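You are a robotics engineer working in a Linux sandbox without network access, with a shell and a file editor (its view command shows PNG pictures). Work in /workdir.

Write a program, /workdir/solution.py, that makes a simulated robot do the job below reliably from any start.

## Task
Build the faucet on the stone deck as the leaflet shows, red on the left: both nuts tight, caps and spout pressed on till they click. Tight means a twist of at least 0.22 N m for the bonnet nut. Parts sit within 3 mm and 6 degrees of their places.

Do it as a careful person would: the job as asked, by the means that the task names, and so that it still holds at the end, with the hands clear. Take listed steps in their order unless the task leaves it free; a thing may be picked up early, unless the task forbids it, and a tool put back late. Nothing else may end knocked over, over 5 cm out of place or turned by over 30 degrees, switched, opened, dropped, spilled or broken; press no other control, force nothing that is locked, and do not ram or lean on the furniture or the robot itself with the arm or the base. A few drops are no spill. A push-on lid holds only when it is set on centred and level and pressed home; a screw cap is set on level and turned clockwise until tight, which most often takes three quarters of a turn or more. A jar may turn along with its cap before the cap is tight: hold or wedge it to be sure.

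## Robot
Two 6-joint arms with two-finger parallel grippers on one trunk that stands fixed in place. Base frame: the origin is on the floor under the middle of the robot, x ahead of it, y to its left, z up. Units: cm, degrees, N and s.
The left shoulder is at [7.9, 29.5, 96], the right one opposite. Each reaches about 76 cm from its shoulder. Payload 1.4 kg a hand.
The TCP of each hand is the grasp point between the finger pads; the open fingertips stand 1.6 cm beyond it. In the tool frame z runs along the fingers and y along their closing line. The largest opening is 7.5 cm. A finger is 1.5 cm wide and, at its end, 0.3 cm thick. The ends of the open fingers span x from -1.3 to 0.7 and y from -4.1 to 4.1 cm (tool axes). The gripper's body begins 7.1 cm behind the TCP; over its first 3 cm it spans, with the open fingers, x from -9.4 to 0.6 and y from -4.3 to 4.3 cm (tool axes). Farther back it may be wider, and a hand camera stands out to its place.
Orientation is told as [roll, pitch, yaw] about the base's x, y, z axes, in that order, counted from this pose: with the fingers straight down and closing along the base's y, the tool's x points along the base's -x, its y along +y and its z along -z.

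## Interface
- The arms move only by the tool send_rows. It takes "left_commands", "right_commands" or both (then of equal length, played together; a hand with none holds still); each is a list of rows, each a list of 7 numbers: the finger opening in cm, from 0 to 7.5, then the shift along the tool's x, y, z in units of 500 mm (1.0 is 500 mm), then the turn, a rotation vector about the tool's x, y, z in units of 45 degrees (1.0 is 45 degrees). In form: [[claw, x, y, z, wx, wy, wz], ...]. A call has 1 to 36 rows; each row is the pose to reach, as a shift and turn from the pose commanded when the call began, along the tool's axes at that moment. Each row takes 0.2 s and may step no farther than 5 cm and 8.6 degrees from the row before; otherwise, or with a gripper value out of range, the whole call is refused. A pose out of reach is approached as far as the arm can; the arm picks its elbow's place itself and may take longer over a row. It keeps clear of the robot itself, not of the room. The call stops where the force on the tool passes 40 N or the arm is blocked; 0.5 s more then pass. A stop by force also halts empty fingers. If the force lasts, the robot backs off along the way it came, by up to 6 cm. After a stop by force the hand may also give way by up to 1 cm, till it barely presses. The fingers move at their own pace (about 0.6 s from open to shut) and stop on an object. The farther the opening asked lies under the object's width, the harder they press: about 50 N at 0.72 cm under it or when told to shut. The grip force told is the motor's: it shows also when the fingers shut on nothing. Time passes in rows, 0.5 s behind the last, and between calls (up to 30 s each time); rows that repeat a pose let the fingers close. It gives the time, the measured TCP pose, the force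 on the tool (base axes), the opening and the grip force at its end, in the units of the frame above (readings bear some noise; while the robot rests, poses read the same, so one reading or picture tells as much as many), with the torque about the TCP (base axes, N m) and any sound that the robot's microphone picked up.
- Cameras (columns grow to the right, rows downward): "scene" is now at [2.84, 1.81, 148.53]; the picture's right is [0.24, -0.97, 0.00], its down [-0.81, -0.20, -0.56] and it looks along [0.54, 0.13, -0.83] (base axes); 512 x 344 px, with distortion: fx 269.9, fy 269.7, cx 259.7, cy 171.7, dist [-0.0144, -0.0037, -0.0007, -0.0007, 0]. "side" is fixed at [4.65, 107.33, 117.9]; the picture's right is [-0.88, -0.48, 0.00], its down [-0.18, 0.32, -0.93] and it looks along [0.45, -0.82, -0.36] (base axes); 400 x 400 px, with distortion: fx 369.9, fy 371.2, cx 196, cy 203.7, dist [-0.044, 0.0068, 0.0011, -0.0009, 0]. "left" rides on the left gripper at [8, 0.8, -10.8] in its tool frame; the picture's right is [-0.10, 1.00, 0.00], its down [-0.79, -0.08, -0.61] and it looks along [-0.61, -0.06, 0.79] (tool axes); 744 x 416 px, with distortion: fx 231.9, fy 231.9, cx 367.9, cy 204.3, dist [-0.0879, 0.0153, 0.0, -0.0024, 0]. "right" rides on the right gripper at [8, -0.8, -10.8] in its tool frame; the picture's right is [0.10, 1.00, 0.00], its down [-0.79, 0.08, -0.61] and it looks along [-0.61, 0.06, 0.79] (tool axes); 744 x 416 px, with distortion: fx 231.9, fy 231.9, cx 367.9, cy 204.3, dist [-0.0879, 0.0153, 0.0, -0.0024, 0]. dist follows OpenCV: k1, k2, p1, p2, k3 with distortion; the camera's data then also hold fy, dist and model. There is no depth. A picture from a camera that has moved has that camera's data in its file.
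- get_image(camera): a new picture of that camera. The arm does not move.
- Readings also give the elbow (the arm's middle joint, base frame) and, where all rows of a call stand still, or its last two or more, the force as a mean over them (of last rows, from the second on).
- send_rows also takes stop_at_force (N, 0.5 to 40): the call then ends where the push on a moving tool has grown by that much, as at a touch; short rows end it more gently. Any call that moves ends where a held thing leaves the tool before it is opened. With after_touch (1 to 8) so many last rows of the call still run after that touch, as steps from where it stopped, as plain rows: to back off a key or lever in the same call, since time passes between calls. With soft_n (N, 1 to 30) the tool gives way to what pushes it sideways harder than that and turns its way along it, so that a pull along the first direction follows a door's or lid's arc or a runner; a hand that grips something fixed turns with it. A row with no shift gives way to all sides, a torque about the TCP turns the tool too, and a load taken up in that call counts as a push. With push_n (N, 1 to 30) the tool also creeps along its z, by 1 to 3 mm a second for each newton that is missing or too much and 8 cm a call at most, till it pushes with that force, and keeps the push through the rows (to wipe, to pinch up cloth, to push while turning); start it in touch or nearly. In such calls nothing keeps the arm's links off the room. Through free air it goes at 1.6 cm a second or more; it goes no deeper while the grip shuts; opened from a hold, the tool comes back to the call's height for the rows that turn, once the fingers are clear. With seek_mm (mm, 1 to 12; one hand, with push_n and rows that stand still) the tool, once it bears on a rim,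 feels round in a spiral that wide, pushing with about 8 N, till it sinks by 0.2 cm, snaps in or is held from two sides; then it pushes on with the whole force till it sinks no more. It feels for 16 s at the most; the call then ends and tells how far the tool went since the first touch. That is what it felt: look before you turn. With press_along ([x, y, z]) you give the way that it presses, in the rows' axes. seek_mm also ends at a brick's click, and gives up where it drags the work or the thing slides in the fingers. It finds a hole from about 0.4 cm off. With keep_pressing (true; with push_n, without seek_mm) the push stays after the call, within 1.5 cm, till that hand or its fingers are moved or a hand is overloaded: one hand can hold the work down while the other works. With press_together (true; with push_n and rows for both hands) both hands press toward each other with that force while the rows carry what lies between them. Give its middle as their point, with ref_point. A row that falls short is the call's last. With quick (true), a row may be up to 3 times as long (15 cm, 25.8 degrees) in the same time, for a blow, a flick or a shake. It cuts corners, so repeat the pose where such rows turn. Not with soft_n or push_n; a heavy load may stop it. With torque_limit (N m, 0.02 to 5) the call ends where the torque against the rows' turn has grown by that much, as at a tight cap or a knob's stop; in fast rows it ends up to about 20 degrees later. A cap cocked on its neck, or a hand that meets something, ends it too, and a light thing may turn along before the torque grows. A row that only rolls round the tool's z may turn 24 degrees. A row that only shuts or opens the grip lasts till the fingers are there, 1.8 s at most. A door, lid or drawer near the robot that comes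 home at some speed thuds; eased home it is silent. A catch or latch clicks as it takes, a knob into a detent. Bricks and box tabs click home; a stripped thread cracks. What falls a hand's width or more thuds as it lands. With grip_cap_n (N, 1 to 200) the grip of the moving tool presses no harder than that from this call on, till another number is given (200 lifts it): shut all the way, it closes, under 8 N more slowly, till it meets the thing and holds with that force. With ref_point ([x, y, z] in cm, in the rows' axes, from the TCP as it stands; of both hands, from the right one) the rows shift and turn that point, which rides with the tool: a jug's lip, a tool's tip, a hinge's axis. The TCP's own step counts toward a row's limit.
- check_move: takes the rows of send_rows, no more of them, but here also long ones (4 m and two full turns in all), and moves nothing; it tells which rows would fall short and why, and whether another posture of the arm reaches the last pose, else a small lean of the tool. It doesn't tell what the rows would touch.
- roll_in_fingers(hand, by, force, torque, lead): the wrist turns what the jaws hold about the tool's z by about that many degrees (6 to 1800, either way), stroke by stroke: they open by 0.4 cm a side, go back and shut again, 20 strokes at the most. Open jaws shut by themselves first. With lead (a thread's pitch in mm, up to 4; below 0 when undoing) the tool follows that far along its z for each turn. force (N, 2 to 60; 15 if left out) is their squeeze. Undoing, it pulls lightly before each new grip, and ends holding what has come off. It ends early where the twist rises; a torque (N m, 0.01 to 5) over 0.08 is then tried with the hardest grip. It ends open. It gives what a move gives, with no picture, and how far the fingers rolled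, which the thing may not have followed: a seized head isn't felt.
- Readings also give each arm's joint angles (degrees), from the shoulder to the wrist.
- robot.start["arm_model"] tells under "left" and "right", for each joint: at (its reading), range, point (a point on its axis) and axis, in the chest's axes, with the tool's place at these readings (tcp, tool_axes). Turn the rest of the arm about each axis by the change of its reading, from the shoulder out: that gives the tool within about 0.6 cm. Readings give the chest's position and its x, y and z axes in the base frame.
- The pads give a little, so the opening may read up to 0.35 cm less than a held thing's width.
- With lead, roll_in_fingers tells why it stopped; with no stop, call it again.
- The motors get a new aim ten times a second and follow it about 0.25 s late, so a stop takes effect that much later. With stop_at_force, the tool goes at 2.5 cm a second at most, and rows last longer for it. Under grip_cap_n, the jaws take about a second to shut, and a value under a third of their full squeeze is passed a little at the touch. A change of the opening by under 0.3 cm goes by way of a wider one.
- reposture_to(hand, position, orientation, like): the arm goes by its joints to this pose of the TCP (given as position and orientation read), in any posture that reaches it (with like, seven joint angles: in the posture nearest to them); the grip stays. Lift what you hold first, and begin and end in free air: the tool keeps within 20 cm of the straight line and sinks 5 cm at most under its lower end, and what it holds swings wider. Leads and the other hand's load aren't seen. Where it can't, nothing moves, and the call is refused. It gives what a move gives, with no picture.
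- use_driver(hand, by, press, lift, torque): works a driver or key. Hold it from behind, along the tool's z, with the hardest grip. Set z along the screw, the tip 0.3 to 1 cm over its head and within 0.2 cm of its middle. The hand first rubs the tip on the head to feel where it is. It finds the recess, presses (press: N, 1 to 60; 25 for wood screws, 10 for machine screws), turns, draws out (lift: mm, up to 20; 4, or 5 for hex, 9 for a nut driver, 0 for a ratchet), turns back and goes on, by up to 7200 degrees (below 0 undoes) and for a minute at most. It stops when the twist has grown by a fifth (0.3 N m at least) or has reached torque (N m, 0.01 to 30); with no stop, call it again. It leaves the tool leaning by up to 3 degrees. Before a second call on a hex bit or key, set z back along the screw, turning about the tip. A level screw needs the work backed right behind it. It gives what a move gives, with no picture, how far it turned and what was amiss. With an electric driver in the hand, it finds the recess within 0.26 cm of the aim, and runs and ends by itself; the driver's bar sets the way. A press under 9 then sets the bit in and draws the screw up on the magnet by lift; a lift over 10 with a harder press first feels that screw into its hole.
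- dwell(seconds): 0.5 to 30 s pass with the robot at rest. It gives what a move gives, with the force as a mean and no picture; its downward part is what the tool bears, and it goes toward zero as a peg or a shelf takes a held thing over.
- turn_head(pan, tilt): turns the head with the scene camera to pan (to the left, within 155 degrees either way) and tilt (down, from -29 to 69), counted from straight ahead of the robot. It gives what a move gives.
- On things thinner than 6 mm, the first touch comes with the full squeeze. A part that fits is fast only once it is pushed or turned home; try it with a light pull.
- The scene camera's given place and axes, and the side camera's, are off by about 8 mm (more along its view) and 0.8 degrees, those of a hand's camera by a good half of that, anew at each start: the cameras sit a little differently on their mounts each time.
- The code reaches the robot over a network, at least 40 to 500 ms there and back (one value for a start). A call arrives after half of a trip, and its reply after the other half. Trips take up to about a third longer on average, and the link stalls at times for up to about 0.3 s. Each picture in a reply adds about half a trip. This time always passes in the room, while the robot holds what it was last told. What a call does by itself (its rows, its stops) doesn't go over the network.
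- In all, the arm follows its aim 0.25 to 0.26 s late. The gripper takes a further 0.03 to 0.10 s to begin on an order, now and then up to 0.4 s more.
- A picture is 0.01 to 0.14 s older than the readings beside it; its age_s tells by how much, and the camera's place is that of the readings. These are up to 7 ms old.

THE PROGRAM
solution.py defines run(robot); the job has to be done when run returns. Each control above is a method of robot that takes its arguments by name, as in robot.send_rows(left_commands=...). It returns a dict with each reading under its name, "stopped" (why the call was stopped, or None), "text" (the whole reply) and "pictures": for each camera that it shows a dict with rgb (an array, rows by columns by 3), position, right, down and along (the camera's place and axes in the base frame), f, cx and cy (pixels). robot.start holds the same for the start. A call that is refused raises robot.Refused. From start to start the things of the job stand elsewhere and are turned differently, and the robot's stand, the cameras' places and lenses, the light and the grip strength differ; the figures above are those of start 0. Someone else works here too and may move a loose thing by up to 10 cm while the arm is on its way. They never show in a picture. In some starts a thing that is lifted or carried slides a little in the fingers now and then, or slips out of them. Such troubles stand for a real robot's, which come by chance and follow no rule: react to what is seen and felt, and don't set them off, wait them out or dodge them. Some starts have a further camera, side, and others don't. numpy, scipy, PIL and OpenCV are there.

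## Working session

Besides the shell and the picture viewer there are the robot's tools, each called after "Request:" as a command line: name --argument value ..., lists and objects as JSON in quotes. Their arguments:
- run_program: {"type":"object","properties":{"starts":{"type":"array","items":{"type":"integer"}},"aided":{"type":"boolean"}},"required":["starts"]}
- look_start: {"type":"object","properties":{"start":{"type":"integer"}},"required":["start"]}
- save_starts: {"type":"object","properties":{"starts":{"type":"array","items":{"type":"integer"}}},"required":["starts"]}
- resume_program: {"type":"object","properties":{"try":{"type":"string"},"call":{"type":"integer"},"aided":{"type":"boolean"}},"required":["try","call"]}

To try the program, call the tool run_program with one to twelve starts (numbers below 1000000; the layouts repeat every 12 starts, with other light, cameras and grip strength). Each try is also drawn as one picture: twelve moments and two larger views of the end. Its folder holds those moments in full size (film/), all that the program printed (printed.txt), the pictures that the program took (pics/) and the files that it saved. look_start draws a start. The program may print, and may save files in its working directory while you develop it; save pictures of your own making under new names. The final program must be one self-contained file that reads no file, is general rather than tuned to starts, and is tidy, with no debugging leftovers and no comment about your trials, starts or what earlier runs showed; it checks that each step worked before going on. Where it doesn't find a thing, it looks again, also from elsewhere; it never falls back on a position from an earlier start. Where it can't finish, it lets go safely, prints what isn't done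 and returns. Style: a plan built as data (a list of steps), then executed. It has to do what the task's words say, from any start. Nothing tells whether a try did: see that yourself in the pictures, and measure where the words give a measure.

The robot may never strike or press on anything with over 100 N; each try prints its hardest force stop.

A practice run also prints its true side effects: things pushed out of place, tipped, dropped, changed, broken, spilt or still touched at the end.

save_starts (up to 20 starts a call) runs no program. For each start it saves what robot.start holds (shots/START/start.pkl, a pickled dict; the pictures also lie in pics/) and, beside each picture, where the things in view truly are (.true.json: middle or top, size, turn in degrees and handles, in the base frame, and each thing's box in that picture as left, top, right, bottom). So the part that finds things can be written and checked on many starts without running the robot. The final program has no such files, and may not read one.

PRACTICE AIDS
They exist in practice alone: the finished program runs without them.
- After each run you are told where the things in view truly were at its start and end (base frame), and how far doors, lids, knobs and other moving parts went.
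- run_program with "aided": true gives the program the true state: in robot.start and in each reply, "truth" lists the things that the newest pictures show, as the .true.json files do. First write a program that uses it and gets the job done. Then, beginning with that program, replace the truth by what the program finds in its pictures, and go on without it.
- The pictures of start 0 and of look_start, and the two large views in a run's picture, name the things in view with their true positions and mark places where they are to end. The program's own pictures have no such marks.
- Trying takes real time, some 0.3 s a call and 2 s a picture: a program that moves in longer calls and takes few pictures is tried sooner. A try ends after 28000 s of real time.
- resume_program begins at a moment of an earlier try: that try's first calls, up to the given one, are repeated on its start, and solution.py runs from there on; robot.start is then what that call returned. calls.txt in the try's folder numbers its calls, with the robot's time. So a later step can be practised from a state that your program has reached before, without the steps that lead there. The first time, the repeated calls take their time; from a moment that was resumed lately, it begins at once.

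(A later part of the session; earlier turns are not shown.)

```bash
cd /workdir; cat src/90_worker.py src/92_fitter.py src/99_plan.py
```

```text
# ----------------------------------------------------------------------------------------------
# The worker: moving about, looking, taking things and letting them go.
# ----------------------------------------------------------------------------------------------

PARKED = {side: polar(side, -50 * MIRROR[side], 28, 101, 12) for side in SIDES}
# For each round of looking about: the head's turn, and each hand's lookouts as bearing, radius and lean.
ROUNDS = ((0, {"left": ((25, 36, 10), (-5, 44, 15), (-30, 36, 5)), "right": ((-15, 36, 10), (15, 44, 15), (40, 40, 5))}),
          (20, {"left": ((20, 52, 25), (0, 55, 30), (-18, 52, 25)), "right": ((-10, 50, 25), (15, 55, 30), (35, 55, 30))}),
          (-25, {"left": ((55, 34, 0), (5, 28, 0), (-45, 32, 0)), "right": ((-35, 32, 0), (0, 28, 0), (45, 30, 0))}))
SHOVED = spread((0.7, 0.7, 0.05), (1, 1, 8))


class Worker:
    def __init__(self, robot):
        self.robot, self.scene = robot, Scene()
        self.arms = {side: Arm(robot, self.scene.belief, side) for side in SIDES}
        self.out = set(SIDES)  # the arms that are not parked
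        self.holds = {}  # how each arm has its fingers round a thing
        self.origins = {}  # where each thing was last picked up
        self.unseen = set()  # the things that were not where the last picture should have shown them
        self.head = robot.start["head pan, tilt"]

    def held(self, arm):
        return next((thing for thing in self.scene.parts if thing.holder is arm), None)

    def checked(self, arm, stopped):
        """Make sure that a move went through, and that what the hand held is still in it."""
        thing = self.held(arm)
        if thing and arm.gap < 0.15 + (self.holds[arm].grip.width - 0.6) * bool(stopped):
            self.scene.forget(thing)
            raise Mishap(f"the {thing.kind.name} slipped out of the fingers")
        if stopped:
            raise Mishap(stopped)

    def move(self, arm, goal, pace=2.5):
        self.checked(arm, arm.glide(goal, pace))

    def body(self, arm):
        """Balls that fill the hand and what it holds."""
        thing = self.held(arm)
        if not thing:
            return hand_balls(arm.side, round(arm.gap, 1), arm.claw)
        skin = apply(self.scene.belief.poses[thing], thing.shape.skin)
        return np.vstack([np.c_[skin, np.full(len(skin), 0.1)], hand_balls(arm.side, round(arm.gap, 1))])

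    def obstacles(self, arm):
        return self.scene.solids([self.held(arm)]) + self.arms[OTHER[arm.side]].shape()

    def travel(self, arm, goal):
        arm.find_aim()
        stops = plan_way(self.obstacles(arm), arm.side, arm.hand().pose, goal, self.body(arm))
        if stops is None:
            raise Mishap(f"the {arm.side} hand has no clear way")
        for stop in stops:
            self.move(arm, stop, 3.5 if self.held(arm) else 4.5)

    def creep(self, arm, miss, way, backs):
        """Close in on a goal, coming against this way. miss tells the shift that is still to go."""
        for back in backs:
            self.checked(arm, arm.nudge(miss() + back * way, rows=2))
        for _ in range(3):
            if norm(cross(miss(), way)) > 0.1:
                self.checked(arm, arm.nudge(miss() + backs[-1] * way, rows=2))

    def park(self, *sides):
        for side in SIDES:
            if side in sides and side in self.out:
                self.travel(self.arms[side], PARKED[side])
                self.out.remove(side)

    def employ(self, side):
        """That arm, with the other out of its way."""
        self.park(OTHER[side])
        self.out.add(side)
        return self.arms[side]

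    def upset(self, thing):
        """How the thing may have shifted unseen."""
        if isinstance(thing.holder, Arm):
            held = self.scene.belief.poses[thing]
            about_pads = carry(frame(PAD - held[:3, 3]))
            return about_pads @ spread((0.4, 0.02, 0.4), (0.3, 8, 0.3)) @ about_pads.T + spread((0, 0, 0.3), 0, held[:3, :3])
        if thing is self.scene.deck:
            return spread((0.5, 0.5, 0.01), (0.05, 0.05, 1.5))
        if thing.fitted:
            return spread(0, (0, 0, 12)) if thing.kind.period else None
        return SHOVED

    def study(self, shot, things):
        for thing in self.scene.known(things):
            near = norm(self.scene.foot(thing) - shot.view.eye) < 35
            seen = self.scene.observe(shot, thing, self.upset(thing) if near else None)
            if seen is not None:
                (self.unseen.discard if seen else self.unseen.add)(thing)

    def look(self, arm, *things):
        """Take a picture from the hand, and mend from it what is believed of these things."""
        shot = Shot(arm.look(), arm, arm.q, arm.gap)
        self.study(shot, things)
        return shot

    def look_out(self, arm, bearing, radius, lean, height=98):
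        arm.claw, obstacles = FULLY_OPEN, self.scene.solids()
        lookouts = [within_reach(arm.side, polar(arm.side, bearing, radius, height + rise, lean)) for rise in (0, 3, 6, 9)]
        room = clearances(obstacles, arm.side, lookouts, self.body(arm))[0].min(1)
        self.travel(arm, lookouts[np.minimum(room, 3).argmax()])
        shot = self.look(arm)
        self.scene.calibrate(shot)
        return shot

    def look_round(self, point):
        """Two shots of the surroundings of a point."""
        side = min(SIDES, key=lambda side: norm(point - SHOULDER[side]) - 8 * (side in self.out))
        arm, radius = self.employ(side), np.clip(norm((point - SHOULDER[side])[:2]) - 8, 28, 55)
        shots = [self.look_out(arm, heading(outward(side, point)) + aside, radius, max(0, 1.5 * (radius - 36)), 94)
                 for aside in (-8, 8)]
        for shot in shots:
            self.study(shot, [self.scene.deck, *self.scene.trays])
        return shots

    def look_from_head(self, pan):
        self.park(*SIDES)
        self.robot.turn_head(pan=self.head[0] + pan, tilt=self.head[1])
        shot = Shot(View(self.robot.get_image(camera="scene")["pictures"]["scene"]))
        belief, pose = self.scene.belief, shot.view.pose
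        belief.assign("head", belief.fixed(pose), spread((0.7, 0.7, 1.2), 0.7, pose[:3, :3]))
        return shot

    def survey(self, things):
        """Look over the whole bench, from ever new places, till these things are found.
        As one part may have been taken for another, each further round judges the untouched ones anew."""
        scene, earlier = self.scene, []
        for pan, lookouts in ROUNDS:
            fresh = [self.look_out(self.employ(side), *lookout) for side in SIDES for lookout in lookouts[side]]
            shots = [self.look_from_head(pan), *fresh, *earlier]
            for shot, thing in itertools.product(shots, scene.known([scene.deck, *scene.trays])):
                scene.observe(shot, thing)
            for thing in scene.known(scene.parts + scene.rings) if earlier else ():
                if thing.on_stand:
                    del scene.belief.poses[thing]
            if scene.find([scene.deck], shots):
                scene.find(scene.trays, shots)
                scene.find(scene.parts + scene.rings, shots)
            if scene.known(things) == things:
                return
            earlier = fresh
        raise Mishap("cannot find the " + ", ".join(thing.kind.name for thing in things if not scene.known([thing])))

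    def confirm(self, arm, thing, *others):
        """Look whether the thing is still where the hand is heading."""
        before = self.scene.foot(thing)
        self.unseen.discard(thing)
        self.look(arm, *others, thing)
        if thing in self.unseen and not thing.fitted:
            self.scene.give_up(thing)
            raise Mishap(f"the {thing.kind.name} is not where it was")
        if norm(self.scene.foot(thing) - before) > 1.5:
            raise Mishap(f"the {thing.kind.name} has moved")

    def neighbours(self, thing):
        scene = self.scene
        return [other for other in scene.known()
                if other is not thing and (other.kind.large or norm(scene.foot(other) - scene.foot(thing)) < 14)]

    def approach(self, thing, hold):
        """Bring the open hand round the thing."""
        def goal(back=0.0):
            return hold.hand(scene.pose(thing), back)

        scene, arm = self.scene, self.employ(hold.side)
        arm.claw = hold.grip.opening
        self.travel(arm, within_reach(arm.side, goal(hold.clear(thing, scene.pose(thing)) + 2.5), 1.5))
        self.holds[arm] = hold
        self.confirm(arm, thing, *self.neighbours(thing))
        self.move(arm, goal(2.0))
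        self.confirm(arm, thing)
        self.creep(arm, lambda: (goal() - arm.hand().pose)[:3, 3], hold.way(goal()), (1.2, 0.6, 0.25, 0.0))
        tips = apply(goal(), FINGER_END)
        if tips[2] < scene.floor(tips) + 0.2:
            arm.press(2, 4)
        return arm

    def shut(self, arm, thing):
        arm.grip(0.0, grip_cap_n=thing.kind.squeeze)
        if not -0.55 < arm.gap - self.holds[arm].grip.width < 0.3 or arm.gap < 0.15:
            if thing in self.unseen or not thing.fitted:
                self.scene.give_up(thing)
            raise Mishap(f"the fingers missed the {thing.kind.name}")

    def pick_up(self, thing, hold):
        scene, arm = self.scene, self.approach(thing, hold)
        self.shut(arm, thing)
        self.origins[thing] = scene.pose(thing)
        if thing.on_stand:
            scene.empty_stands += thing.kind.stand.moved(scene.pose(thing))
            thing.on_stand = False
        scene.pinch(thing, arm, apply(hold.hand(np.eye(4)), PAD))
        self.move(arm, within_reach(arm.side, shifted(arm.hand().pose, Z * 4), 1.0), 2.0)
        self.look(arm, thing)

    def withdraw(self, arm, thing):
        """Ease off, as fingers that open under a load spring; then open them and draw them clear of the thing."""
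        arm.find_aim()
        hold, hand = self.holds.pop(arm), arm.hand().pose
        arm.grip(hold.grip.opening)
        for back in (2.0, hold.clear(thing, self.scene.pose(thing)) + 1.0):
            self.move(arm, within_reach(arm.side, shifted(hand, hold.way(hand) * back), 1.0))

    def hand_for(self, arm, hold, target):
        """The hand's pose that brings what it holds to the target, spun about the target's axis as the hold has it."""
        thing = self.held(arm)
        hand = inverse(self.scene.belief.poses[thing])
        spin = wrap(heading(hold.hand(np.eye(4))[:3, 1]) - heading(hand[:3, 1]))
        if thing.kind.period and abs(wrap(spin, thing.kind.period)) < 6:
            spin -= wrap(spin, thing.kind.period)
        self.holds[arm] = replace(self.holds[arm], head_on=hold.head_on)
        return target @ upright(0, spin) @ hand

    def set_down(self, arm, hold, pose, rest):
        """Let go of the held thing in this pose. Unless it then stands as it was put, it has to be found again."""
        thing, scene = self.held(arm), self.scene
        self.travel(arm, within_reach(arm.side, self.hand_for(arm, hold, shifted(pose, Z * 3.5)), 1.5))
        self.look(arm, scene.deck, thing)
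        self.move(arm, self.hand_for(arm, hold, shifted(pose, Z * 0.6)), 1.5)
        arm.press(3, 6)
        thing.rest = rest
        scene.settle(thing, scene.pose(thing))
        self.withdraw(arm, thing)
        if pose[2, 2] < 0.99:
            scene.forget(thing)

    def drag(self, thing, hook, slide):
        """Slide a hollow thing along with the fingertips in its top."""
        def goal(over=0.0):
            return hook.hand(scene.foot(thing) + Z * (thing.kind.height + over))

        scene, arm = self.scene, self.employ(hook.side)
        arm.claw = 0.0
        self.travel(arm, within_reach(arm.side, goal(5), 1.5))
        self.confirm(arm, thing, *self.neighbours(thing))
        self.move(arm, within_reach(arm.side, goal(2), 0.9), 1.0)
        self.confirm(arm, thing)
        self.creep(arm, lambda: (goal() - arm.hand().pose)[:3, 3], Z, (1.2, 0.7, 0.35))
        arm.press(2, 5)
        before = arm.hand().pose
        arm.nudge(slide, rows=min(36, math.ceil(norm(slide) / 0.4)), **arm.downward(2))
        scene.settle(thing, shifted(scene.pose(thing), (arm.hand().pose - before)[:3, 3]))
        scene.forget(thing)
        arm.find_aim()
        self.move(arm, within_reach(arm.side, shifted(arm.hand().pose, Z * 3), 1.0), 1.0)

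    def recover(self):
        """After a mishap: lift what is still held, and draw empty hands clear."""
        for arm, hold in list(self.holds.items()):
            arm.find_aim()
            hand = arm.hand().pose
            if not self.held(arm):
                arm.grip(self.holds.pop(arm).grip.opening)
            arm.glide(within_reach(arm.side, shifted(hand, (Z if self.held(arm) else hold.way(hand)) * 6), 1.5), 2.0)

    def stand_clear(self):
        """Put back what is still held, and park the arms."""
        for arm in self.arms.values():
            thing = self.held(arm)
            if thing:
                self.set_down(arm, self.holds[arm], self.origins[thing], thing.rest)
        self.park(*SIDES)


# ----------------------------------------------------------------------------------------------
# The fitter: the steps that the plan is made of.
# ----------------------------------------------------------------------------------------------

@dataclass(frozen=True)
class Seat:
    """How a part goes onto its post. Heights are those of its foot over the slab."""
    height: float
    entry: float  # here it is level with the top of what it goes onto
    mouth: float  # here the close fit begins
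    force: float
    click_forces: tuple = ()  # if it has to click: what to go on with after the first force


CAP_SEAT = Seat(7.0, 7.72, 7.72, 5, (6, 12))
SEATS = {RED_CARTRIDGE: Seat(0.0, 2.1, 2.1, 9), BLUE_CARTRIDGE: Seat(0.0, 2.1, 2.1, 9), NUT: Seat(1.6, 7.72, 4.8, 6),
         TALL_BASE: Seat(0.0, 7.72, 3.6, 7), HANDLE: Seat(4.8, 7.72, 7.72, 8), RED_CAP: CAP_SEAT, BLUE_CAP: CAP_SEAT,
         GASKET: Seat(0.0, 5.8, 5.8, 4), LOW_BASE: Seat(0.5, 5.8, 5.8, 6), ROD: Seat(0.0, 3.1, 3.1, 4),
         ROD_CAP: Seat(8.4, 9.4, 9.4, 3, (3, 8)), SPOUT: Seat(2.7, 5.8, 5.8, 8, (8, 14))}
CORES = RED_CARTRIDGE, BLUE_CARTRIDGE, ROD  # the parts that others are threaded onto
TIGHT, TIGHT_HEIGHT = 0.5, 1.2  # N m as read, with the wrist's friction in it; where a nut then sits
SQUARE = 3.0  # degrees
ROCKING = (0, 0), (3, 0), (1, 2.5), (1, -2.5), (-2, 0)  # degrees ahead and aside
SINKING = 0.022  # cm that the hand's reading sinks for each N that it presses
MOST_CARRIES = 7


class Fitter(Worker):
    def __init__(self, robot):
        super().__init__(robot)
        self.parts = {}  # by kind and post
        self.leg = None

    def part(self, kind, post):
        """The part that goes there. Of two alike, each goes to the post on its side."""
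        if (kind, post) not in self.parts:
            deck = self.scene.pose(self.scene.deck)
            free = [thing for thing in self.scene.parts if thing.kind is kind and thing not in self.parts.values()]
            self.parts[kind, post] = max(self.scene.known(free), default=free[0],
                                         key=lambda thing: POSTS[post][1] * deck[:3, 1] @ self.scene.foot(thing))
        return self.parts[kind, post]

    def stack(self, post):
        """The parts that are on the post."""
        return [thing for (_, its_post), thing in self.parts.items() if its_post == post and thing.fitted]

    def bearer(self, kind, post):
        """What such a part is fitted to: the cartridge or rod in the post, or else the deck."""
        return next((thing for thing in self.stack(post) if thing.kind in CORES and kind not in CORES), self.scene.deck)

    def on_axis(self, kind, post, height):
        """The pose of such a part at this height on the post, leaning as its bearer does."""
        deck, bearer = self.scene.pose(self.scene.deck), self.bearer(kind, post)
        if bearer is self.scene.deck:
            return deck @ on_post(post, height)
        core = self.scene.belief.poses[bearer]
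        return deck @ frame(apply(core, Z * height), turn_onto(Z, core[:3, 2]))

    def on_deck(self, thing):
        """The height of the thing's foot over the slab, and how far it is turned from its proper way."""
        pose = inverse(self.scene.pose(self.scene.deck)) @ self.scene.pose(thing)
        return pose[2, 3] - SLAB_TOP, wrap(heading(pose[:3, 0]), thing.kind.period) if thing.kind.period else 0.0

    def clicked(self, post):
        """Whether the last sound that was heard while a hand was at this post was that of clicking on."""
        back = inverse(self.scene.pose(self.scene.deck))
        sounds = sorted((sound for arm in self.arms.values() for sound in arm.sounds), key=lambda sound: sound[0])
        words = [word for _, place, word in sounds if post == min(POSTS, key=lambda at: norm(apply(back, place)[:2] - POSTS[at]))]
        return words[-1:] == ["snap"]

    def mount(self, thing, post, height, yaw, seated=None):
        """The part is on its post: at this height, or down on its seat."""
        scene, seated = self.scene, seated or SEATS[thing.kind].height
        drop, bearer = max(height - seated, 0) / 2, self.bearer(thing.kind, post)
        pose = inverse(scene.pose(bearer)) @ self.on_axis(thing.kind, post, seated + drop) @ upright(0, yaw)
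        thing.holder, thing.rest, thing.on_stand = bearer, UPRIGHT, False
        scene.belief.assign(thing, scene.belief.fixed(pose), spread((0.04, 0.04, 0.12 + drop), (1, 1, 4)))

    def leave(self, arm, thing, post, height, yaw):
        """Let go of a part on its post, and look how it sits."""
        self.mount(thing, post, height, yaw)
        self.withdraw(arm, thing)
        self.look(arm, self.scene.deck, *self.stack(post))

    def find_all(self):
        self.survey([self.scene.deck, *self.scene.parts])

    def search(self, thing, post):
        """Find a part whose place is unknown: first on its post and round where it was last seen."""
        scene, kind = self.scene, thing.kind
        if thing in scene.last_seen:
            near, seat = scene.last_seen[thing], self.on_axis(kind, post, SEATS[kind].height)
            shots = self.look_round(near)
            if norm((near - seat[:3, 3])[:2]) < 3 and not scene.distrust(kind, seat):
                for yaw in np.arange(0, kind.period or 1, 15):
                    self.mount(thing, post, SEATS[kind].height + 1, yaw)
                    if all(scene.match(shot, thing, scene.estimate(thing))[0].score > kind.faint for shot in shots):
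                        self.study(shots[0], [thing])
                        return self.unseen.add(thing)
                scene.forget(thing)
            if scene.find([thing], shots, (near[:2] - 18, near[:2] + 18)):
                return
        self.survey([thing])

    def fit(self, kind, post):
        scene, seat, thing = self.scene, SEATS[kind], self.part(kind, post)
        for _ in range(MOST_CARRIES):
            if not scene.known([thing]):
                self.search(thing, post)
            if thing.fitted:
                return
            if not thing.holder:
                lowest = seat.height + kind.raised
                goal = self.on_axis(kind, post, lowest), seat.entry + 1 - lowest
                self.leg = plan_leg(scene, thing, scene.pose(thing), *goal)
                if not self.leg:
                    hook, slide = plan_drag(scene, thing, *goal) if kind.hollow and not thing.fallen else (None, None)
                    if not hook:
                        (scene.give_up if thing.fallen else scene.forget)(thing)
                        raise Mishap(f"the {kind.name} is out of reach")
                    self.drag(thing, hook, slide)
                    continue
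                self.pick_up(thing, self.leg.take)
            if self.leg.stop:
                self.set_down(thing.holder, self.leg.put, self.leg.stop.put.pose, self.leg.stop.rest)
            else:
                (self.slip_on if kind is SPOUT else self.insert)(thing.holder, self.leg.put, post)
        raise Mishap(f"the {kind.name} does not get to its place")

    def insert(self, arm, hold, post):
        def hand(height):
            return self.hand_for(arm, hold, self.on_axis(thing.kind, post, height))

        def miss(height):
            return lambda: self.on_axis(thing.kind, post, height)[:3, 3] - scene.foot(thing)

        def stuck():
            return self.on_deck(thing)[0] + SINKING * seat.force > seat.mouth - 0.35 and not self.clicked(post)

        scene, thing = self.scene, self.held(arm)
        seat, watched = SEATS[thing.kind], (scene.deck, *self.stack(post), thing)
        self.travel(arm, within_reach(arm.side, hand(seat.entry + 3.5), 1.5))
        self.look(arm, *watched)
        self.move(arm, hand(seat.entry + 1.4), 1.0)
        self.look(arm, *watched)
        self.creep(arm, miss(seat.entry), Z, (0.9, 0.6, 0.35))
        self.look(arm, *watched)
        self.creep(arm, miss(seat.mouth), Z, np.arange(0.2, seat.entry - seat.mouth + 0.21, 0.7)[::-1])
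        arm.press(seat.force, 6 + round((seat.mouth - seat.height) * 3.5))
        if stuck():
            arm.press(max(seat.force, 8), 5, seek_mm=4)
        self.checked(arm, stuck() and f"the {thing.kind.name} does not go on")
        height, yaw = self.on_deck(thing)
        self.click(arm, seat, post, hand(seat.height))
        self.leave(arm, thing, post, height + SINKING * seat.force, yaw)

    def slip_on(self, arm, hold, post):
        """For a part that is held so high that the hand sees neither its foot nor the post: the other hand watches.
        Pressing would tilt it in the fingers, so once it is well on the post it is left to slide down."""
        def hand(height):
            return self.hand_for(arm, hold, self.on_axis(thing.kind, post, height))

        def lower(by):
            self.checked(arm, arm.align(within_reach(arm.side, hand(self.on_deck(thing)[0]), 0.7), scene.foot(thing), -by))

        scene, thing, watcher = self.scene, self.held(arm), self.arms[OTHER[arm.side]]
        entry, watched = SEATS[thing.kind].entry, (scene.deck, *self.stack(post), thing)
        self.travel(arm, within_reach(arm.side, hand(entry + 4), 1.5))
        self.look(arm, *watched)
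        for over in (2.6, 2.0):
            lower(max(self.on_deck(thing)[0] - entry - over, 0))
        self.out.add(watcher.side)
        watcher.claw, sights = FULLY_OPEN, apply(self.on_axis(thing.kind, post, entry), np.outer((0.7, 0.2, 9), Z))
        for lookout in plan_watch(joined([scene.solids([thing]), arm.shape()]), watcher.side, sights):
            self.travel(watcher, lookout)
            self.look(watcher, *watched)
        to_go = self.on_deck(thing)[0] - entry + 2.6
        for _ in range(18):
            height, yaw = self.on_deck(thing)
            if height < entry - 1.3:
                return self.leave(arm, thing, post, height, yaw)
            if to_go < 0:
                break
            astray = norm(scene.foot(thing) - self.on_axis(thing.kind, post, height)[:3, 3]) > 0.15
            step = 0.05 if astray and entry + 0.1 < height < entry + 0.8 else 0.4
            lower(step)
            to_go -= step
            self.look(watcher, *watched)
        raise Mishap(f"the {thing.kind.name} does not go on")

    def click(self, arm, seat, post, proper):
        """Press till it clicks. That takes the part in line with its post, but the joints give way under the load:
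        so the hand is brought back to its proper pose, and rocked about it."""
        pivot = self.scene.pose(self.scene.deck) @ on_post(post, seat.height)
        for force, (ahead, aside) in itertools.product(seat.click_forces, ROCKING):
            if not self.clicked(post):
                rocked = swung(proper, turn(turn(Z * hand_yaw(proper)) @ (aside, ahead, 0)), pivot[:3, 3])
                arm.align(rocked, pivot[:3, 3], 0.0, 5, **arm.downward(force))

    def regrip(self, thing, angle=0.0):
        """Bring a hand round a part on its post. Gives the arm, and how much of this turn it can make."""
        hold, stroke = plan_stroke(self.scene, thing, angle)
        if not hold:
            raise Mishap(f"the {thing.kind.name} is out of reach")
        return self.approach(thing, hold), stroke

    def press_home(self, kind, post):
        """Unless a part has clicked, or is seen to be down on its seat, press it again."""
        def home(play):
            return self.clicked(post) if seat.click_forces else self.on_deck(thing)[0] < seat.height + play

        self.fit(kind, post)
        seat, thing = SEATS[kind], self.part(kind, post)
        if home(0.25) and (seat.click_forces or thing not in self.unseen):
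            return
        arm, _ = self.regrip(thing)
        self.shut(arm, thing)
        proper = arm.hand().pose
        arm.press(seat.force if seat.click_forces else 14, 8)
        self.click(arm, seat, post, proper)
        self.leave(arm, thing, post, *self.on_deck(thing))
        if not home(0.4):
            raise Mishap(f"the {kind.name} does not go home")

    def swing(self, arm, pose, angle, **options):
        """Turn the hand round the axis of this pose, till it is that far from where its hold has it."""
        hold = self.holds[arm]
        now = wrap(hand_yaw(arm.hand().pose) - hand_yaw(hold.hand(pose)))
        angles = np.linspace(now, angle, math.ceil(abs(angle - now) / 8) + 2)[1:]
        return arm.follow([arm.joints_for(hold.hand(pose @ upright(0, a))) for a in angles], **options)

    def tighten(self, kind, post):
        def twist():
            return (arm.torque + cross(arm.hand().pose[:3, 3] - pose[:3, 3], arm.force) / 100)[2]

        self.fit(kind, post)
        nut = self.part(kind, post)
        (arm, stroke), pose = self.regrip(nut, -360), self.scene.pose(nut)
        for _ in range(round(1800 / -stroke)):
            self.shut(arm, nut)
            stopped = self.swing(arm, pose, stroke, torque_limit=0.15)
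            for _ in range(5 * bool(stopped)):
                if twist() < TIGHT:
                    arm.nudge(0 * Z, -4 * Z, pose[:3, 3], rest=2)
            if twist() >= TIGHT:
                self.mount(nut, post, TIGHT_HEIGHT, 0.0, TIGHT_HEIGHT)
                return self.withdraw(arm, nut)
            arm.grip(self.holds[arm].grip.opening)
            arm.find_aim()
            pose = shifted(pose, Z * stroke / 3600)
            self.checked(arm, self.swing(arm, pose, 0.0))
        raise Mishap("the nut does not get tight")

    def square(self, kind, post):
        """Turn a part on its post till it points the proper way. One that clicks is lifted, lest it lock on the way."""
        self.fit(kind, post)
        thing, lift = self.part(kind, post), Z * 1.3 * bool(SEATS[kind].click_forces)
        for _ in range(5):
            if abs(self.on_deck(thing)[1]) < SQUARE + 1.5 * (kind is SPOUT and self.clicked(post)):
                return
            arm, stroke = self.regrip(thing, -self.on_deck(thing)[1])
            self.shut(arm, thing)
            (height, yaw), before = self.on_deck(thing), hand_yaw(arm.hand().pose)
            arm.nudge(lift, rows=3)
            self.swing(arm, shifted(self.scene.pose(thing), lift), stroke, torque_limit=0.5)
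            self.leave(arm, thing, post, height, yaw + hand_yaw(arm.hand().pose) - before)
        raise Mishap(f"the {kind.name} does not turn into line")

    def inspect(self):
        for shot in self.look_round(self.scene.foot(self.scene.deck)):
            self.study(shot, self.parts.values())


# ----------------------------------------------------------------------------------------------
# The plan, in the leaflet's order. A step that finds its work done only checks it.
# ----------------------------------------------------------------------------------------------

def steps(actions, *parts):
    return [(action, kind, post) for kind, post in parts for action in actions.split()]


def pair(hot, cold=None):
    return (hot, "hot"), (cold or hot, "cold")


PLAN = [
    ("find_all",),
    *steps("fit press_home", *pair(RED_CARTRIDGE, BLUE_CARTRIDGE)),
    *steps("fit press_home tighten", *pair(NUT)),
    *steps("fit press_home", *pair(TALL_BASE)),
    *steps("fit press_home square", *pair(HANDLE)),
    *steps("fit press_home", *pair(RED_CAP, BLUE_CAP)),
    *steps("fit press_home", (GASKET, "shank"), (LOW_BASE, "shank"), (ROD, "guide"), (ROD_CAP, "guide")),
    *steps("fit square press_home", (SPOUT, "shank")),
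    ("inspect",),
    *steps("square", *pair(HANDLE), (SPOUT, "shank")),
    *steps("press_home", *pair(RED_CAP, BLUE_CAP), (ROD_CAP, "guide"), (SPOUT, "shank")),
]
TRIES = 7


def describe(step):
    return " ".join(getattr(word, "name", word) for word in step)


def carry_out(fitter, step):
    """Tells whether the step was done."""
    for attempt in range(TRIES):
        try:
            if attempt:
                fitter.recover()
            getattr(fitter, step[0])(*step[1:])
            return True
        except (Mishap, fitter.robot.Refused) as mishap:
            print(f"{describe(step)}: {mishap}")
    return False


def run(robot):
    fitter = Fitter(robot)
    left = list(itertools.dropwhile(lambda step: carry_out(fitter, step), PLAN))
    if left:
        with contextlib.suppress(Mishap, robot.Refused):
            fitter.recover()
    carry_out(fitter, ("stand_clear",))
    print("Not done: " + "; ".join(map(describe, left)) if left else "The faucet is built.")
```

```bash
cd /workdir; cat src/85_planning.py src/70_arm.py
```

```text
# ----------------------------------------------------------------------------------------------
# Planning: which arm takes a part in which way, and how the hand gets there.
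# ----------------------------------------------------------------------------------------------

LEANS = (12, 22, 30, 36, 41, 45, 49, 52, 56, 60, 65, 71, 78)
SPIN_STEP = 7.5
SPINS = np.arange(0, 360, SPIN_STEP)
SPUN = np.array([upright(0, spin) for spin in SPINS])


@dataclass
class Hold:
    """An arm with its grip, spun about the part's axis. The open hand comes from above, or head on."""
    side: str
    grip: Grip
    spin: float
    head_on: bool = False

    def hand(self, part, back=0.0):
        pose = part @ upright(0, self.spin) @ self.grip.pose
        return shifted(pose, back * self.way(pose))

    def way(self, hand):
        return -hand[:3, 2] if self.head_on else Z

    def clear(self, thing, part):
        """How far back along that way the fingers are clear of the thing, which has the pose part."""
        top = apply(part, thing.kind.shape.skin)[:, 2].max()
        return 1 + (thing.kind.radius + 1 if self.head_on else top - apply(self.hand(part), FINGER_END)[2])


def grips_for(thing):
    grips = [replace(grip, lean=lean) for grip in thing.kind.grips for lean in LEANS]
    for waist, bite in itertools.product(thing.kind.waists if thing.fallen else (), (0.25, 0.55, 0.9)):
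        if waist.width / 6 < bite < waist.width / 1.5:
            grips += [replace(waist, lean=lean, bite=bite, cost=waist.cost + 4 - 2 * bite) for lean in range(-175, 180, 10)]
    return grips


def clearances(obstacles, side, poses, balls):
    """For each pose of the hand and each of its balls: the room to the obstacles, and the height over the bench.
    The last ball also stands for the rest of the arm."""
    poses = np.array(poses)
    points = balls[:, :3] @ poses[:, :3, :3].transpose(0, 2, 1) + poses[:, None, :3, 3]
    room = obstacles.distance(points) - balls[:, 3]
    room[:, -1] = np.minimum(room[:, -1], obstacles.distance(links(side, poses)).min(1) - LINK_RADIUS)
    return room, points[..., 2] - balls[:, 3] - BENCH_Z


class Site:
    """A pose of a part, and what it costs to hold it there and up to rise over it: by side, grip and spin.
    The costs begin as the arms' strain; the want of room is added for those that are examined."""

    def __init__(self, scene, thing, grips, pose, taking, rise=1.5):
        self.scene, self.thing, self.grips, self.pose, self.taking = scene, thing, grips, pose, taking
        self.floor = scene.floor(apply(pose, Z * thing.kind.height / 2), slab=False) - BENCH_Z
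        self.examined = {}
        hands = pose @ SPUN @ np.array([grip.pose for grip in grips])[:, None]
        lowest = (hands[..., 2, :3] @ HAND_CORNERS.T).min(-1) + hands[..., 2, 3] - BENCH_Z
        costs = 0.8 * np.arccos(np.clip(-hands[..., 2, 2], -1, 1)) ** 2 + 4 * abs(hands[..., 2, 1])
        costs[(lowest < self.floor - 0.3) | (abs(hands[..., 2, 1]) > 0.5)] = np.inf
        for row, grip in zip(costs, grips):
            row += taking * grip.cost
            if taking and grip.spins:
                row[~np.isin(SPINS, grip.spins)] = np.inf
        self.costs, fit = np.array([costs, costs]), np.isfinite(costs)
        for table, side in zip(self.costs, SIDES):
            table[fit] += np.maximum(strain(side, hands[fit]), strain(side, frame(Z * rise) @ hands[fit]))

    @cached_property
    def others(self):
        return self.scene.solids([self.thing], lambda other, foot: other.kind.large or norm(foot - self.pose[:3, 3]) < 38)

    @cached_property
    def own(self):
        return self.thing.shape.moved(self.pose)

    def examine(self, index):
        """The hold at this index, with its cost made final."""
        if index not in self.examined:
            side, grip = SIDES[index[0]], self.grips[index[1]]
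            holds = [Hold(side, grip, SPINS[index[2]], head_on) for head_on in (False, True)]
            costs = [self.crowding(holds[0], self.others, grip.width, (grip.width + grip.opening) / 2, grip.opening, brush=0.25)]
            if grip.bite and clearances(self.own, side, [holds[0].hand(self.pose)], hand_balls(side, grip.width))[0].min() < -0.15:
                costs = [np.inf]
            if (self.taking or grip.bite) and np.isfinite(costs[0]):
                costs = [costs[0] + self.crowding(holds[0], self.own, grip.opening),
                         costs[0] + self.crowding(holds[1], self.own + self.others, grip.opening) + 0.3]
            self.costs[index] += min(costs)
            self.examined[index] = holds[np.argmin(costs)]
        return self.examined[index]

    def crowding(self, hold, obstacles, *gaps, brush=0.0):
        """What the want of room costs. As a last resort the hand may brush the obstacles by so much."""
        balls, poses = hand_balls(hold.side, *gaps), np.array([hold.hand(self.pose, back) for back in (0, 1, 2.2, 3.6, 5.2, 7)])
        room, height = clearances(obstacles, hold.side, poses, balls)
        room, height, tips = room.min(0), height.min(0) - self.floor, balls[:, 2] > -1.5
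        rest = min(room[~tips].min(), height[~tips].min())
        clear = shifted(hold.hand(self.pose, hold.clear(self.thing, self.pose) + 2.5), -1.5 * outward(hold.side, self.pose[:3, 3]))
        if room[tips].min() < 0.03 - brush or height[tips].min() < -0.12 or rest < 0.1 - brush:
            return np.inf
        if leeway(solve(hold.side, np.array([*poses, clear]))[0]).min() < 3:
            return np.inf
        return 6 * max(0.8 - room[tips].min(), 0) ** 2 + 2 * max(1.3 - rest, 0) ** 2 + 8 * (min(room[tips].min(), rest) < 0.03)


def cheapest(totals, needs, bound):
    """The cheapest entry of a table of costs whose first axes are side and grip, examining only what it must.
    totals gives a part of the table, needs the sites and indices that an entry rests on."""
    table = totals(...)
    while table.min() < bound:
        entry = np.unravel_index(table.argmin(), table.shape)
        fresh = [(site, index) for site, index in needs(*entry) if index not in site.examined]
        if not fresh:
            return table.min(), entry, [site.examine(index) for site, index in needs(*entry)]
        fresh[0][0].examine(fresh[0][1])
        table[entry[:2]] = totals(entry[:2])
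    return np.inf, None, [None, None]


def best_carry(source, target, misfit, bound=40):
    """The cheapest holds at the two sites with one arm and grip. misfit is the cost by the change of spin."""
    turned = misfit[(np.arange(len(SPINS)) - np.arange(len(SPINS))[:, None]) % len(SPINS)]
    cost, _, holds = cheapest(lambda where: source.costs[where][..., None] + 1.3 * target.costs[where][..., None, :] + turned,
                              lambda side, grip, i, j: [(source, (side, grip, i)), (target, (side, grip, j))], min(bound, 40))
    return cost, *holds


def misfits(kind, swivels=False):
    """What it costs to set a part down turned by each spin from the way it should be."""
    off = abs(wrap(SPINS, kind.period)) if kind.period else 0 * SPINS
    return np.where(off < 1, 0, 5 + off / 40 if swivels else np.inf)


def free_spots(scene, thing):
    """Open places on the slab and on or between the trays, where a part can be put down: the roomiest first."""
    spots = grid(*WORK_AREA, 1.5).reshape(-1, 3)
    corners = [apply(scene.pose(other), (*((SLAB_HALF if other is scene.deck else TRAY_HALF) - 3) * signs, 0))[:2]
               for other in scene.known([scene.deck, *scene.trays]) for signs in itertools.product((-1, 1), repeat=2)]
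    spots = spots[(np.c_[spots[:, :2], np.ones(len(spots))] @ ConvexHull(corners).equations.T).max(1) < 0]
    spots[:, 2] = scene.floor(spots)
    around = scene.floor(spots[:, None] + (thing.kind.radius + 1) * SPUN[::6, :3, 0])
    spots = spots[(around == spots[:, 2:]).all(1)]
    room, chosen = scene.room(spots, scene.solids([thing])) - thing.kind.radius, []
    while room.max(initial=0) > 1.5:
        chosen.append(spots[room.argmax()])
        room[norm(spots - chosen[-1]) < 7] = 0
    return chosen


@dataclass(eq=False)
class Stop:
    """A place on a part's way: where it is let go, and where it is then taken up again."""
    put: Site
    take: Site
    rest: np.ndarray
    cost: float


def stops_for(scene, thing, grips):
    """The ways to put a part down on the bench. A fallen one may also be laid down, or let go tilted."""
    kind, others = thing.kind, scene.solids([thing])
    ways = [(rest, 0) for rest in kind.rests if rest is UPRIGHT or thing.fallen and Thing(kind, rest).lying]
    ways += [(UPRIGHT, tilt) for tilt in kind.tilts if thing.fallen]
    for spot in free_spots(scene, thing):
        standing = Site(scene, thing, grips, frame(spot), True)
        for rest, tilt in ways:
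            level = rest is UPRIGHT and not tilt
            for yaw in np.arange(0, kind.period or 1, 15) if level else np.arange(0, 360, 30):
                pose = upright(spot, yaw) @ frame(R=turn(Y * tilt)) @ rest
                pose[2, 3] += spot[2] - apply(pose, kind.shape.skin)[:, 2].min()
                skin = apply(pose, kind.shape.skin)
                if (scene.floor(skin) == spot[2]).all() and scene.room(skin * (1, 1, 0) + Z * spot[2], others).min() > 1:
                    same = rest is UPRIGHT and not kind.period
                    take = standing if same else Site(scene, thing, grips, upright(spot, yaw) @ rest, True)
                    yield Stop(Site(scene, thing, grips, pose, False), take, rest, 3 if level else 5 + tilt / 20)


@dataclass
class Leg:
    """One carry of a part: to its seat, or else to a stop on the way."""
    cost: float
    take: Hold
    put: Hold
    stop: Stop = None


def plan_leg(scene, thing, pose, seat, rise):
    """The next carry of a part from this pose toward its seat. It makes stops if that is easier, or the only way."""
    def least(site, onward):
        return (site.costs.min(-1) + onward).min()

    def search(source, depth, bound):
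        best = Leg(*best_carry(source, target, misfits(thing.kind, thing.kind is SPOUT), bound))
        hopes = {stop: least(source, arriving[stop]) + to_go[depth - 1][stop] for stop in stops} if depth else {}
        for stop in sorted(hopes, key=hopes.get)[:30]:
            room = min(best.cost, bound) - stop.cost - to_go[depth - 1][stop]
            cost, take, put = best_carry(source, stop.put, misfits(thing.kind), room)
            if take:
                cost += stop.cost + search(stop.take, depth - 1, min(best.cost, bound) - cost - stop.cost).cost
                best = min(best, Leg(cost, take, put, stop), key=lambda leg: leg.cost)
        return best

    grips = grips_for(thing)
    start, target = Site(scene, thing, grips, pose, True), Site(scene, thing, grips, seat, False, rise)
    leg = search(start, 0, 40)
    if leg.cost > 9 and examine_best(start):
        stops = list(stops_for(scene, thing, grips))
        arriving = {stop: 1.3 * stop.put.costs.min(-1) + stop.cost for stop in stops}
        onward, to_go = 1.3 * target.costs.min(-1), []
        for depth in range(1, 4 if thing.fallen else 2):
            to_go.append({stop: least(stop.take, onward) for stop in stops})
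            onward = np.min([onward] + [arriving[stop] + to_go[-1][stop] for stop in stops], axis=0)
            if depth == 1 or not leg.take:
                leg = search(start, depth, 40 + 20 * depth)
    if leg.take and not leg.take.grip.bite:
        leg.put = replace(leg.put, head_on=leg.take.head_on)
    return leg if leg.take else None


def examine_best(site, bound=40):
    """The easiest hold at a site, if there is one."""
    return cheapest(lambda where: site.costs[where].copy(), lambda *index: [(site, index)], bound)[2][0]


@dataclass
class Hook:
    """Shut fingertips, turned on edge, that reach into the top of a part."""
    side: str
    lean: float
    roll: float
    aside: float

    def hand(self, top):
        out = outward(self.side, top)
        R = leaning(heading(out) + self.aside, self.lean) @ turn(Z * self.roll)
        return frame(top + 0.4 * out - R @ FINGER_END, R)


def plan_drag(scene, thing, seat, rise):
    """A hook, and the easiest slide with it that takes a part to where it can be gripped."""
    def path(slide):
        return np.linspace(0 * Z, slide, math.ceil(norm(slide)) + 1)

    def cost_of(hook, slide):
        poses = np.array([shifted(hook.hand(top), step) for step in (Z * 2, *path(slide)[::2], slide)])
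        cost = strain(hook.side, poses).max() + max(hook.lean - 60, 0) / 8 + (90 - abs(hook.roll)) / 30
        room = np.minimum(*clearances(others, hook.side, poses, hand_balls(hook.side, 0.0))).min() if cost < np.inf else 0
        return cost + 2 * max(1.5 - room, 0) ** 2 if room > 0.1 else np.inf

    def options():
        for site, slide in sorted(ends, key=lambda end: end[0].costs.min() + norm(end[1]) / 4):
            if examine_best(site, 20):
                cost, hook = min(((cost_of(hook, slide), hook) for hook in hooks), key=lambda pair: pair[0], default=(np.inf, None))
                if cost < np.inf and plan_leg(scene, thing, site.pose, seat, rise):
                    yield site.costs.min() + norm(slide) / 4 + cost, hook, slide + 0.5 * unit(slide)

    foot = scene.foot(thing)
    others = scene.solids([thing], lambda other, place: norm(place - foot) < 45)
    top, least_room = foot + Z * thing.kind.height, min(thing.kind.radius + 0.2, scene.room(foot, others) - 0.1)
    choices = itertools.product(SIDES, (45, 55, 61, 65, 69, 74), (90, -90, 50, -50), range(-21, 22, 7))
    hooks = [hook for hook in itertools.starmap(Hook, choices) if cost_of(hook, 0 * Z) < np.inf]
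    slides = [np.array([x, y, 0.0]) for x in (*np.arange(-0.5, -3, -0.5), *range(-3, -16, -1)) for y in range(-24, 24)]
    ends = [(Site(scene, thing, grips_for(thing), frame(foot + slide), True), slide) for slide in slides
            if norm(slide) > 2 and not np.ptp(scene.floor(foot + path(slide))) and scene.room(foot + path(slide), others).min() > least_room]
    return min(itertools.islice(options(), 8), key=lambda option: option[0], default=(None, None, None))[1:]


def plan_stroke(scene, thing, wanted):
    """A hold on a part that sits on its post, and how much of the wanted turn can be made from it."""
    pose = scene.pose(thing)
    source, swept = (Site(scene, thing, grips_for(thing), pose, taking) for taking in (True, False))
    steps = np.arange(round(min(abs(wanted), 120) / SPIN_STEP) + 1)
    passed = (np.arange(len(SPINS))[:, None] + int(np.sign(wanted)) * steps) % len(SPINS)
    shortfall = 5 * steps[-1] / (steps + 1e-3) + 2 * (steps < steps[-1])
    _, entry, holds = cheapest(
        lambda where: np.maximum(source.costs[where][..., None], np.maximum.accumulate(swept.costs[where][..., passed], -1)) + shortfall,
        lambda side, grip, i, k: [(source, (side, grip, i))] + [(swept, (side, grip, j)) for j in passed[i, k:0:-1]], 40)
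    if entry and (entry[-1] < steps[-1] or abs(wanted) > 120):
        wanted = math.copysign(entry[-1] * SPIN_STEP, wanted)
    return holds[0], wanted


def plan_way(obstacles, side, start, goal, balls):
    """Straight stretches from start to goal that keep clear: as few and as low as will do. None if there are none."""
    def room(poses):
        return np.minimum(*clearances(obstacles, side, poses, balls)).min(1)

    ends, best = room([start, goal]), (-0.8, None)
    q_start, spare_start = solve(side, start)
    for by_home, rise in itertools.product((False, True), (None, 0, 3, 6, 10, 15, 21)):
        stops, level = [start, goal], max(start[2, 3], goal[2, 3]) + (rise or 0)
        if rise is not None:
            stops[1:1] = [within_reach(side, shifted(end, Z * (level - end[2, 3]))) if level > end[2, 3] + 0.5 else None for end in stops]
        if by_home:
            stops.insert(len(stops) // 2, polar(side, heading(outward(side, (start + goal)[:3, 3] / 2)), 40, level, 25))
        stops = [stop for stop in stops if stop is not None]
        poses = np.array([pose for a, b in zip(stops, stops[1:]) for pose in line(a, b)])
        q, spare = solve(side, poses)
        if spare.min() > min(0.7, spare_start - 0.04) and leeway(q).min() > min(2, leeway(q_start) - 1):
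            wanted = [end - 0.2 + 0.3 * norm((poses[:, :3, 3] - pose[:3, 3])[:, :2]) for end, pose in zip(ends, (start, goal))]
            spare_room = (room(poses) - np.minimum(3.0, np.minimum(*wanted))).min()
            if spare_room > 0:
                return stops[1:]
            best = max(best, (spare_room, stops[1:]), key=lambda option: option[0])
    return best[1]


def plan_watch(obstacles, side, points):
    """Two poses in which the hand's camera sees these points well, from different sides. The nearer one comes last."""
    def is_good(i):
        hidden = (obstacles + (fingers(FULLY_OPEN) + PALM).moved(poses[i])).hides(points, cameras[i, :3, 3])
        return not hidden.any() and np.min(clearances(obstacles, side, poses[i:i + 1], hand_balls(side, FULLY_OPEN))) > 4

    bearing = heading(outward(side, points[0]))
    choices = itertools.product(range(-40, 41, 8), range(28, 70, 4), (91, 95, 99), (10, 25, 40, 55), (-30, 0, 30))
    poses = np.array([frame(polar(side, bearing + aside, radius, height, 0)[:3, 3], leaning(bearing + aside + twist, lean))
                      for aside, radius, height, lean, twist in choices])
    poses = poses[strain(side, poses) < 3]
    cameras = poses @ CAMERA_MOUNT[side]
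    rays = points - cameras[:, None, :3, 3]
    seen, ranges, nearest = rays @ cameras[:, :3, :3], norm(rays[:, 0]), {}
    shown = (abs(seen[..., :2]) < seen[..., 2:] * (1.1, 0.7)).all((1, 2))
    for i in sorted(np.flatnonzero(shown), key=ranges.item):
        sector = heading(rays[i, 0]) // 10
        if sector not in nearest and is_good(i):
            nearest[sector] = i
    if len(nearest) < 2:
        raise Mishap(f"the {side} hand finds no place to watch from")
    near, far = max(map(list, itertools.combinations(nearest.values(), 2)),
                    key=lambda pair: abs(cross(*rays[pair, 0])[2]) / ranges[pair].prod() ** 2)
    return poses[far], poses[near]


# ----------------------------------------------------------------------------------------------
# An arm. Poses handed to it are true poses: it takes out what is known of its own errors.
# ----------------------------------------------------------------------------------------------

SLACK = 0.1  # what a move adds to a joint's error
FULLY_OPEN = 7.5
EASING = np.array([0.1, 0.3, 0.55, 0.8])  # the first and last rows' shares of the full speed: the links are springy


class Mishap(Exception):
    """Something went wrong that another try may mend."""


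class Arm:
    UNKNOWNS = ("offset", "flex", "slack", "mount")

    def __init__(self, robot, belief, side):
        self.robot, self.belief, self.side = robot, belief, side
        self.q, self.sounds = np.zeros(6), []
        self.take(robot.start)
        self.aim, self.aim_lost, self.claw = self.read, False, min(self.gap, FULLY_OPEN)
        belief.fade((side, "offset"), 0.0, 1.3)
        belief.fade((side, "flex"), 0.0, 0.8)
        belief.assign((side, "mount"), belief.fixed(CAMERA_MOUNT[side]), spread(0.42, 0.33))

    def take(self, reply):
        side = self.side
        axes = Rotation.from_euler("xyz", reply[side + "_orientation"], degrees=True).as_matrix() @ FINGERS_DOWN
        self.moved_to(frame(reply[side + "_position"], axes))
        self.gap, self.angles = reply[side + "_finger_gap"], reply[side + "_joint angles"]
        self.force, self.torque = np.array(reply[side + "_ft_force"]), np.array(reply[side + "_ft_torque"])
        self.listen(reply)

    def listen(self, reply):
        """Note the sounds of things that click on or off, with the time and the place of the hand."""
        for heard in re.findall("heard:(.*)", reply.get("text", "")):
            self.sounds += [(reply["time"], self.read[:3, 3], word) for word in re.findall("snap|pop", heard)]

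    def moved_to(self, read):
        before, self.read, self.q = self.q, read, solve(self.side, read)[0]
        self.belief.fade((self.side, "slack"), math.exp(-norm(self.q - before) / 15), SLACK)

    def errors(self, q):
        """How the joints' errors at this posture follow from the unknowns."""
        offset, flex, slack = (self.belief.pick((self.side, name)) for name in self.UNKNOWNS[:3])
        return offset + gravity_load(*forward(self.side, q)[1:])[:, None] * flex + slack

    def hand(self, q=None):
        q = self.q if q is None else q
        errors = self.errors(q)
        pose, points, axes = forward(self.side, q + errors @ self.belief.mean)
        return Estimate(pose, np.c_[np.radians(cross(points, axes)), axes].T @ errors)

    def shape(self):
        hand = self.hand().pose
        return (fingers(round(self.gap, 1)) + PALM + BEHIND_PALM).moved(hand) + tube(links(self.side, hand[None])[0], LINK_RADIUS)

    def joints_for(self, pose):
        q, spare = solve(self.side, pose)
        if spare < min(LEAST_SPARE, solve(self.side, self.hand().pose)[1] - 0.05):
            raise Mishap(f"the {self.side} arm would be stretched too far")
        return q - self.errors(q) @ self.belief.mean

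    def play(self, aims, **options):
        """Send poses, as the motors count them, as rows. Tells why they were cut short, if they were."""
        for first in range(0, len(aims), 36):
            batch = aims[first:first + 36]
            steps = [inverse(self.aim) @ aim for aim in batch]
            rows = [[float(v) for v in (self.claw, *step[:3, 3] / 50, *turn_of(step[:3, :3]) / 45)] for step in steps]
            reply = self.robot.send_rows(**{self.side + "_commands": rows}, **options)
            self.take(reply)
            self.aim = batch[-1]
            if "push_n" in options:
                self.aim, self.aim_lost = frame(self.read[:3, 3], self.aim[:3, :3]), True
            short = step_between(self.aim, self.read, self.aim[:3, 3])
            if reply["stopped"] or norm(short[:3]) > 2.0 or norm(short[3:]) > 8:
                self.aim, self.aim_lost = self.read, True
                return reply["stopped"] or f"the {self.side} hand fell short"
        return None

    def find_aim(self):
        """Rows count from the commanded pose. Where a stop or a push has left that unknown, set it anew."""
        if self.aim_lost:
            self.aim, self.aim_lost = self.read, False
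            angles = Rotation.from_matrix(self.read[:3, :3] @ FINGERS_DOWN).as_euler("xyz", degrees=True)
            with contextlib.suppress(self.robot.Refused):
                self.take(self.robot.reposture_to(hand=self.side, position=self.read[:3, 3].tolist(),
                                                  orientation=angles.tolist(), like=self.angles))

    def follow(self, postures, pace=4.5, **options):
        """Pass through joint postures, easing off and in, at up to pace cm a row. A stretched arm needs time to settle."""
        postures = np.array([solve(self.side, self.aim)[0], *postures])
        aims = [forward(self.side, q)[0] for q in postures]
        steps = np.array([step_between(a, b, a[:3, 3]) for a, b in zip(aims, aims[1:])])
        bends = abs(np.diff(postures[:, :3], axis=0)).max(1)
        marks = np.r_[0, np.cumsum(np.max([norm(steps[:, :3]) / pace, norm(steps[:, 3:]) / 8, bends / pace / 1.3], axis=0) + 1e-6)]
        for count in itertools.count(1):
            speeds = np.append(EASING, 1)[np.minimum(np.minimum(np.arange(count), np.arange(count)[::-1]), len(EASING))]
            if speeds.sum() >= marks[-1]:
                break
        passed = np.cumsum(speeds) / speeds.sum() * marks[-1]
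        rows = np.transpose([np.interp(passed, marks, angles) for angles in postures.T])
        settling = int(min(marks[-1], 12 / max(solve(self.side, aims[-1])[1], 2)))
        return self.play([forward(self.side, q)[0] for q in rows] + aims[-1:] * settling, **options)

    def glide(self, goal, pace=2.5, **options):
        """Move in a straight line."""
        return self.follow([self.joints_for(pose) for pose in line(self.hand().pose, goal)], pace, **options)

    def nudge(self, shift, spin=(0, 0, 0), pivot=None, rows=1, rest=0, **options):
        """Move on from the present aim, so that the joints' trailing is kept as it is."""
        hand = self.hand().pose
        moved = [nudged(hand, np.r_[shift, spin] * min(k / rows, 1), hand[:3, 3] if pivot is None else pivot)
                 for k in range(1, rows + rest + 1)]
        q_aim = solve(self.side, self.aim)[0] - self.joints_for(hand)
        return self.play([forward(self.side, q_aim + self.joints_for(pose))[0] for pose in moved], **options)

    def align(self, goal, pivot, rise, rows=3, **options):
        """Nudge the hand by what it lacks of the goal at the pivot. In height, though, it goes just by this rise."""
        step = step_between(self.hand().pose, goal, pivot)
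        return self.nudge((*step[:2], rise), step[3:], pivot, rows, **options)

    def grip(self, claw, rows=1, **options):
        self.claw = claw
        return self.play([self.aim] * rows, **options)

    def downward(self, force):
        """The options that make a move press down."""
        return {"push_n": force, "press_along": (-self.hand().pose[2, :3]).tolist()}

    def press(self, force, rows, **options):
        return self.play([self.aim] * rows, **self.downward(force), **options)

    def look(self):
        """A picture from the hand. Its camera's place is the newest reading of the hand's."""
        reply = self.robot.get_image(camera=self.side)
        self.listen(reply)
        view = View(reply["pictures"][self.side])
        self.moved_to(view.pose @ inverse(CAMERA_MOUNT[self.side]))
        return view
```

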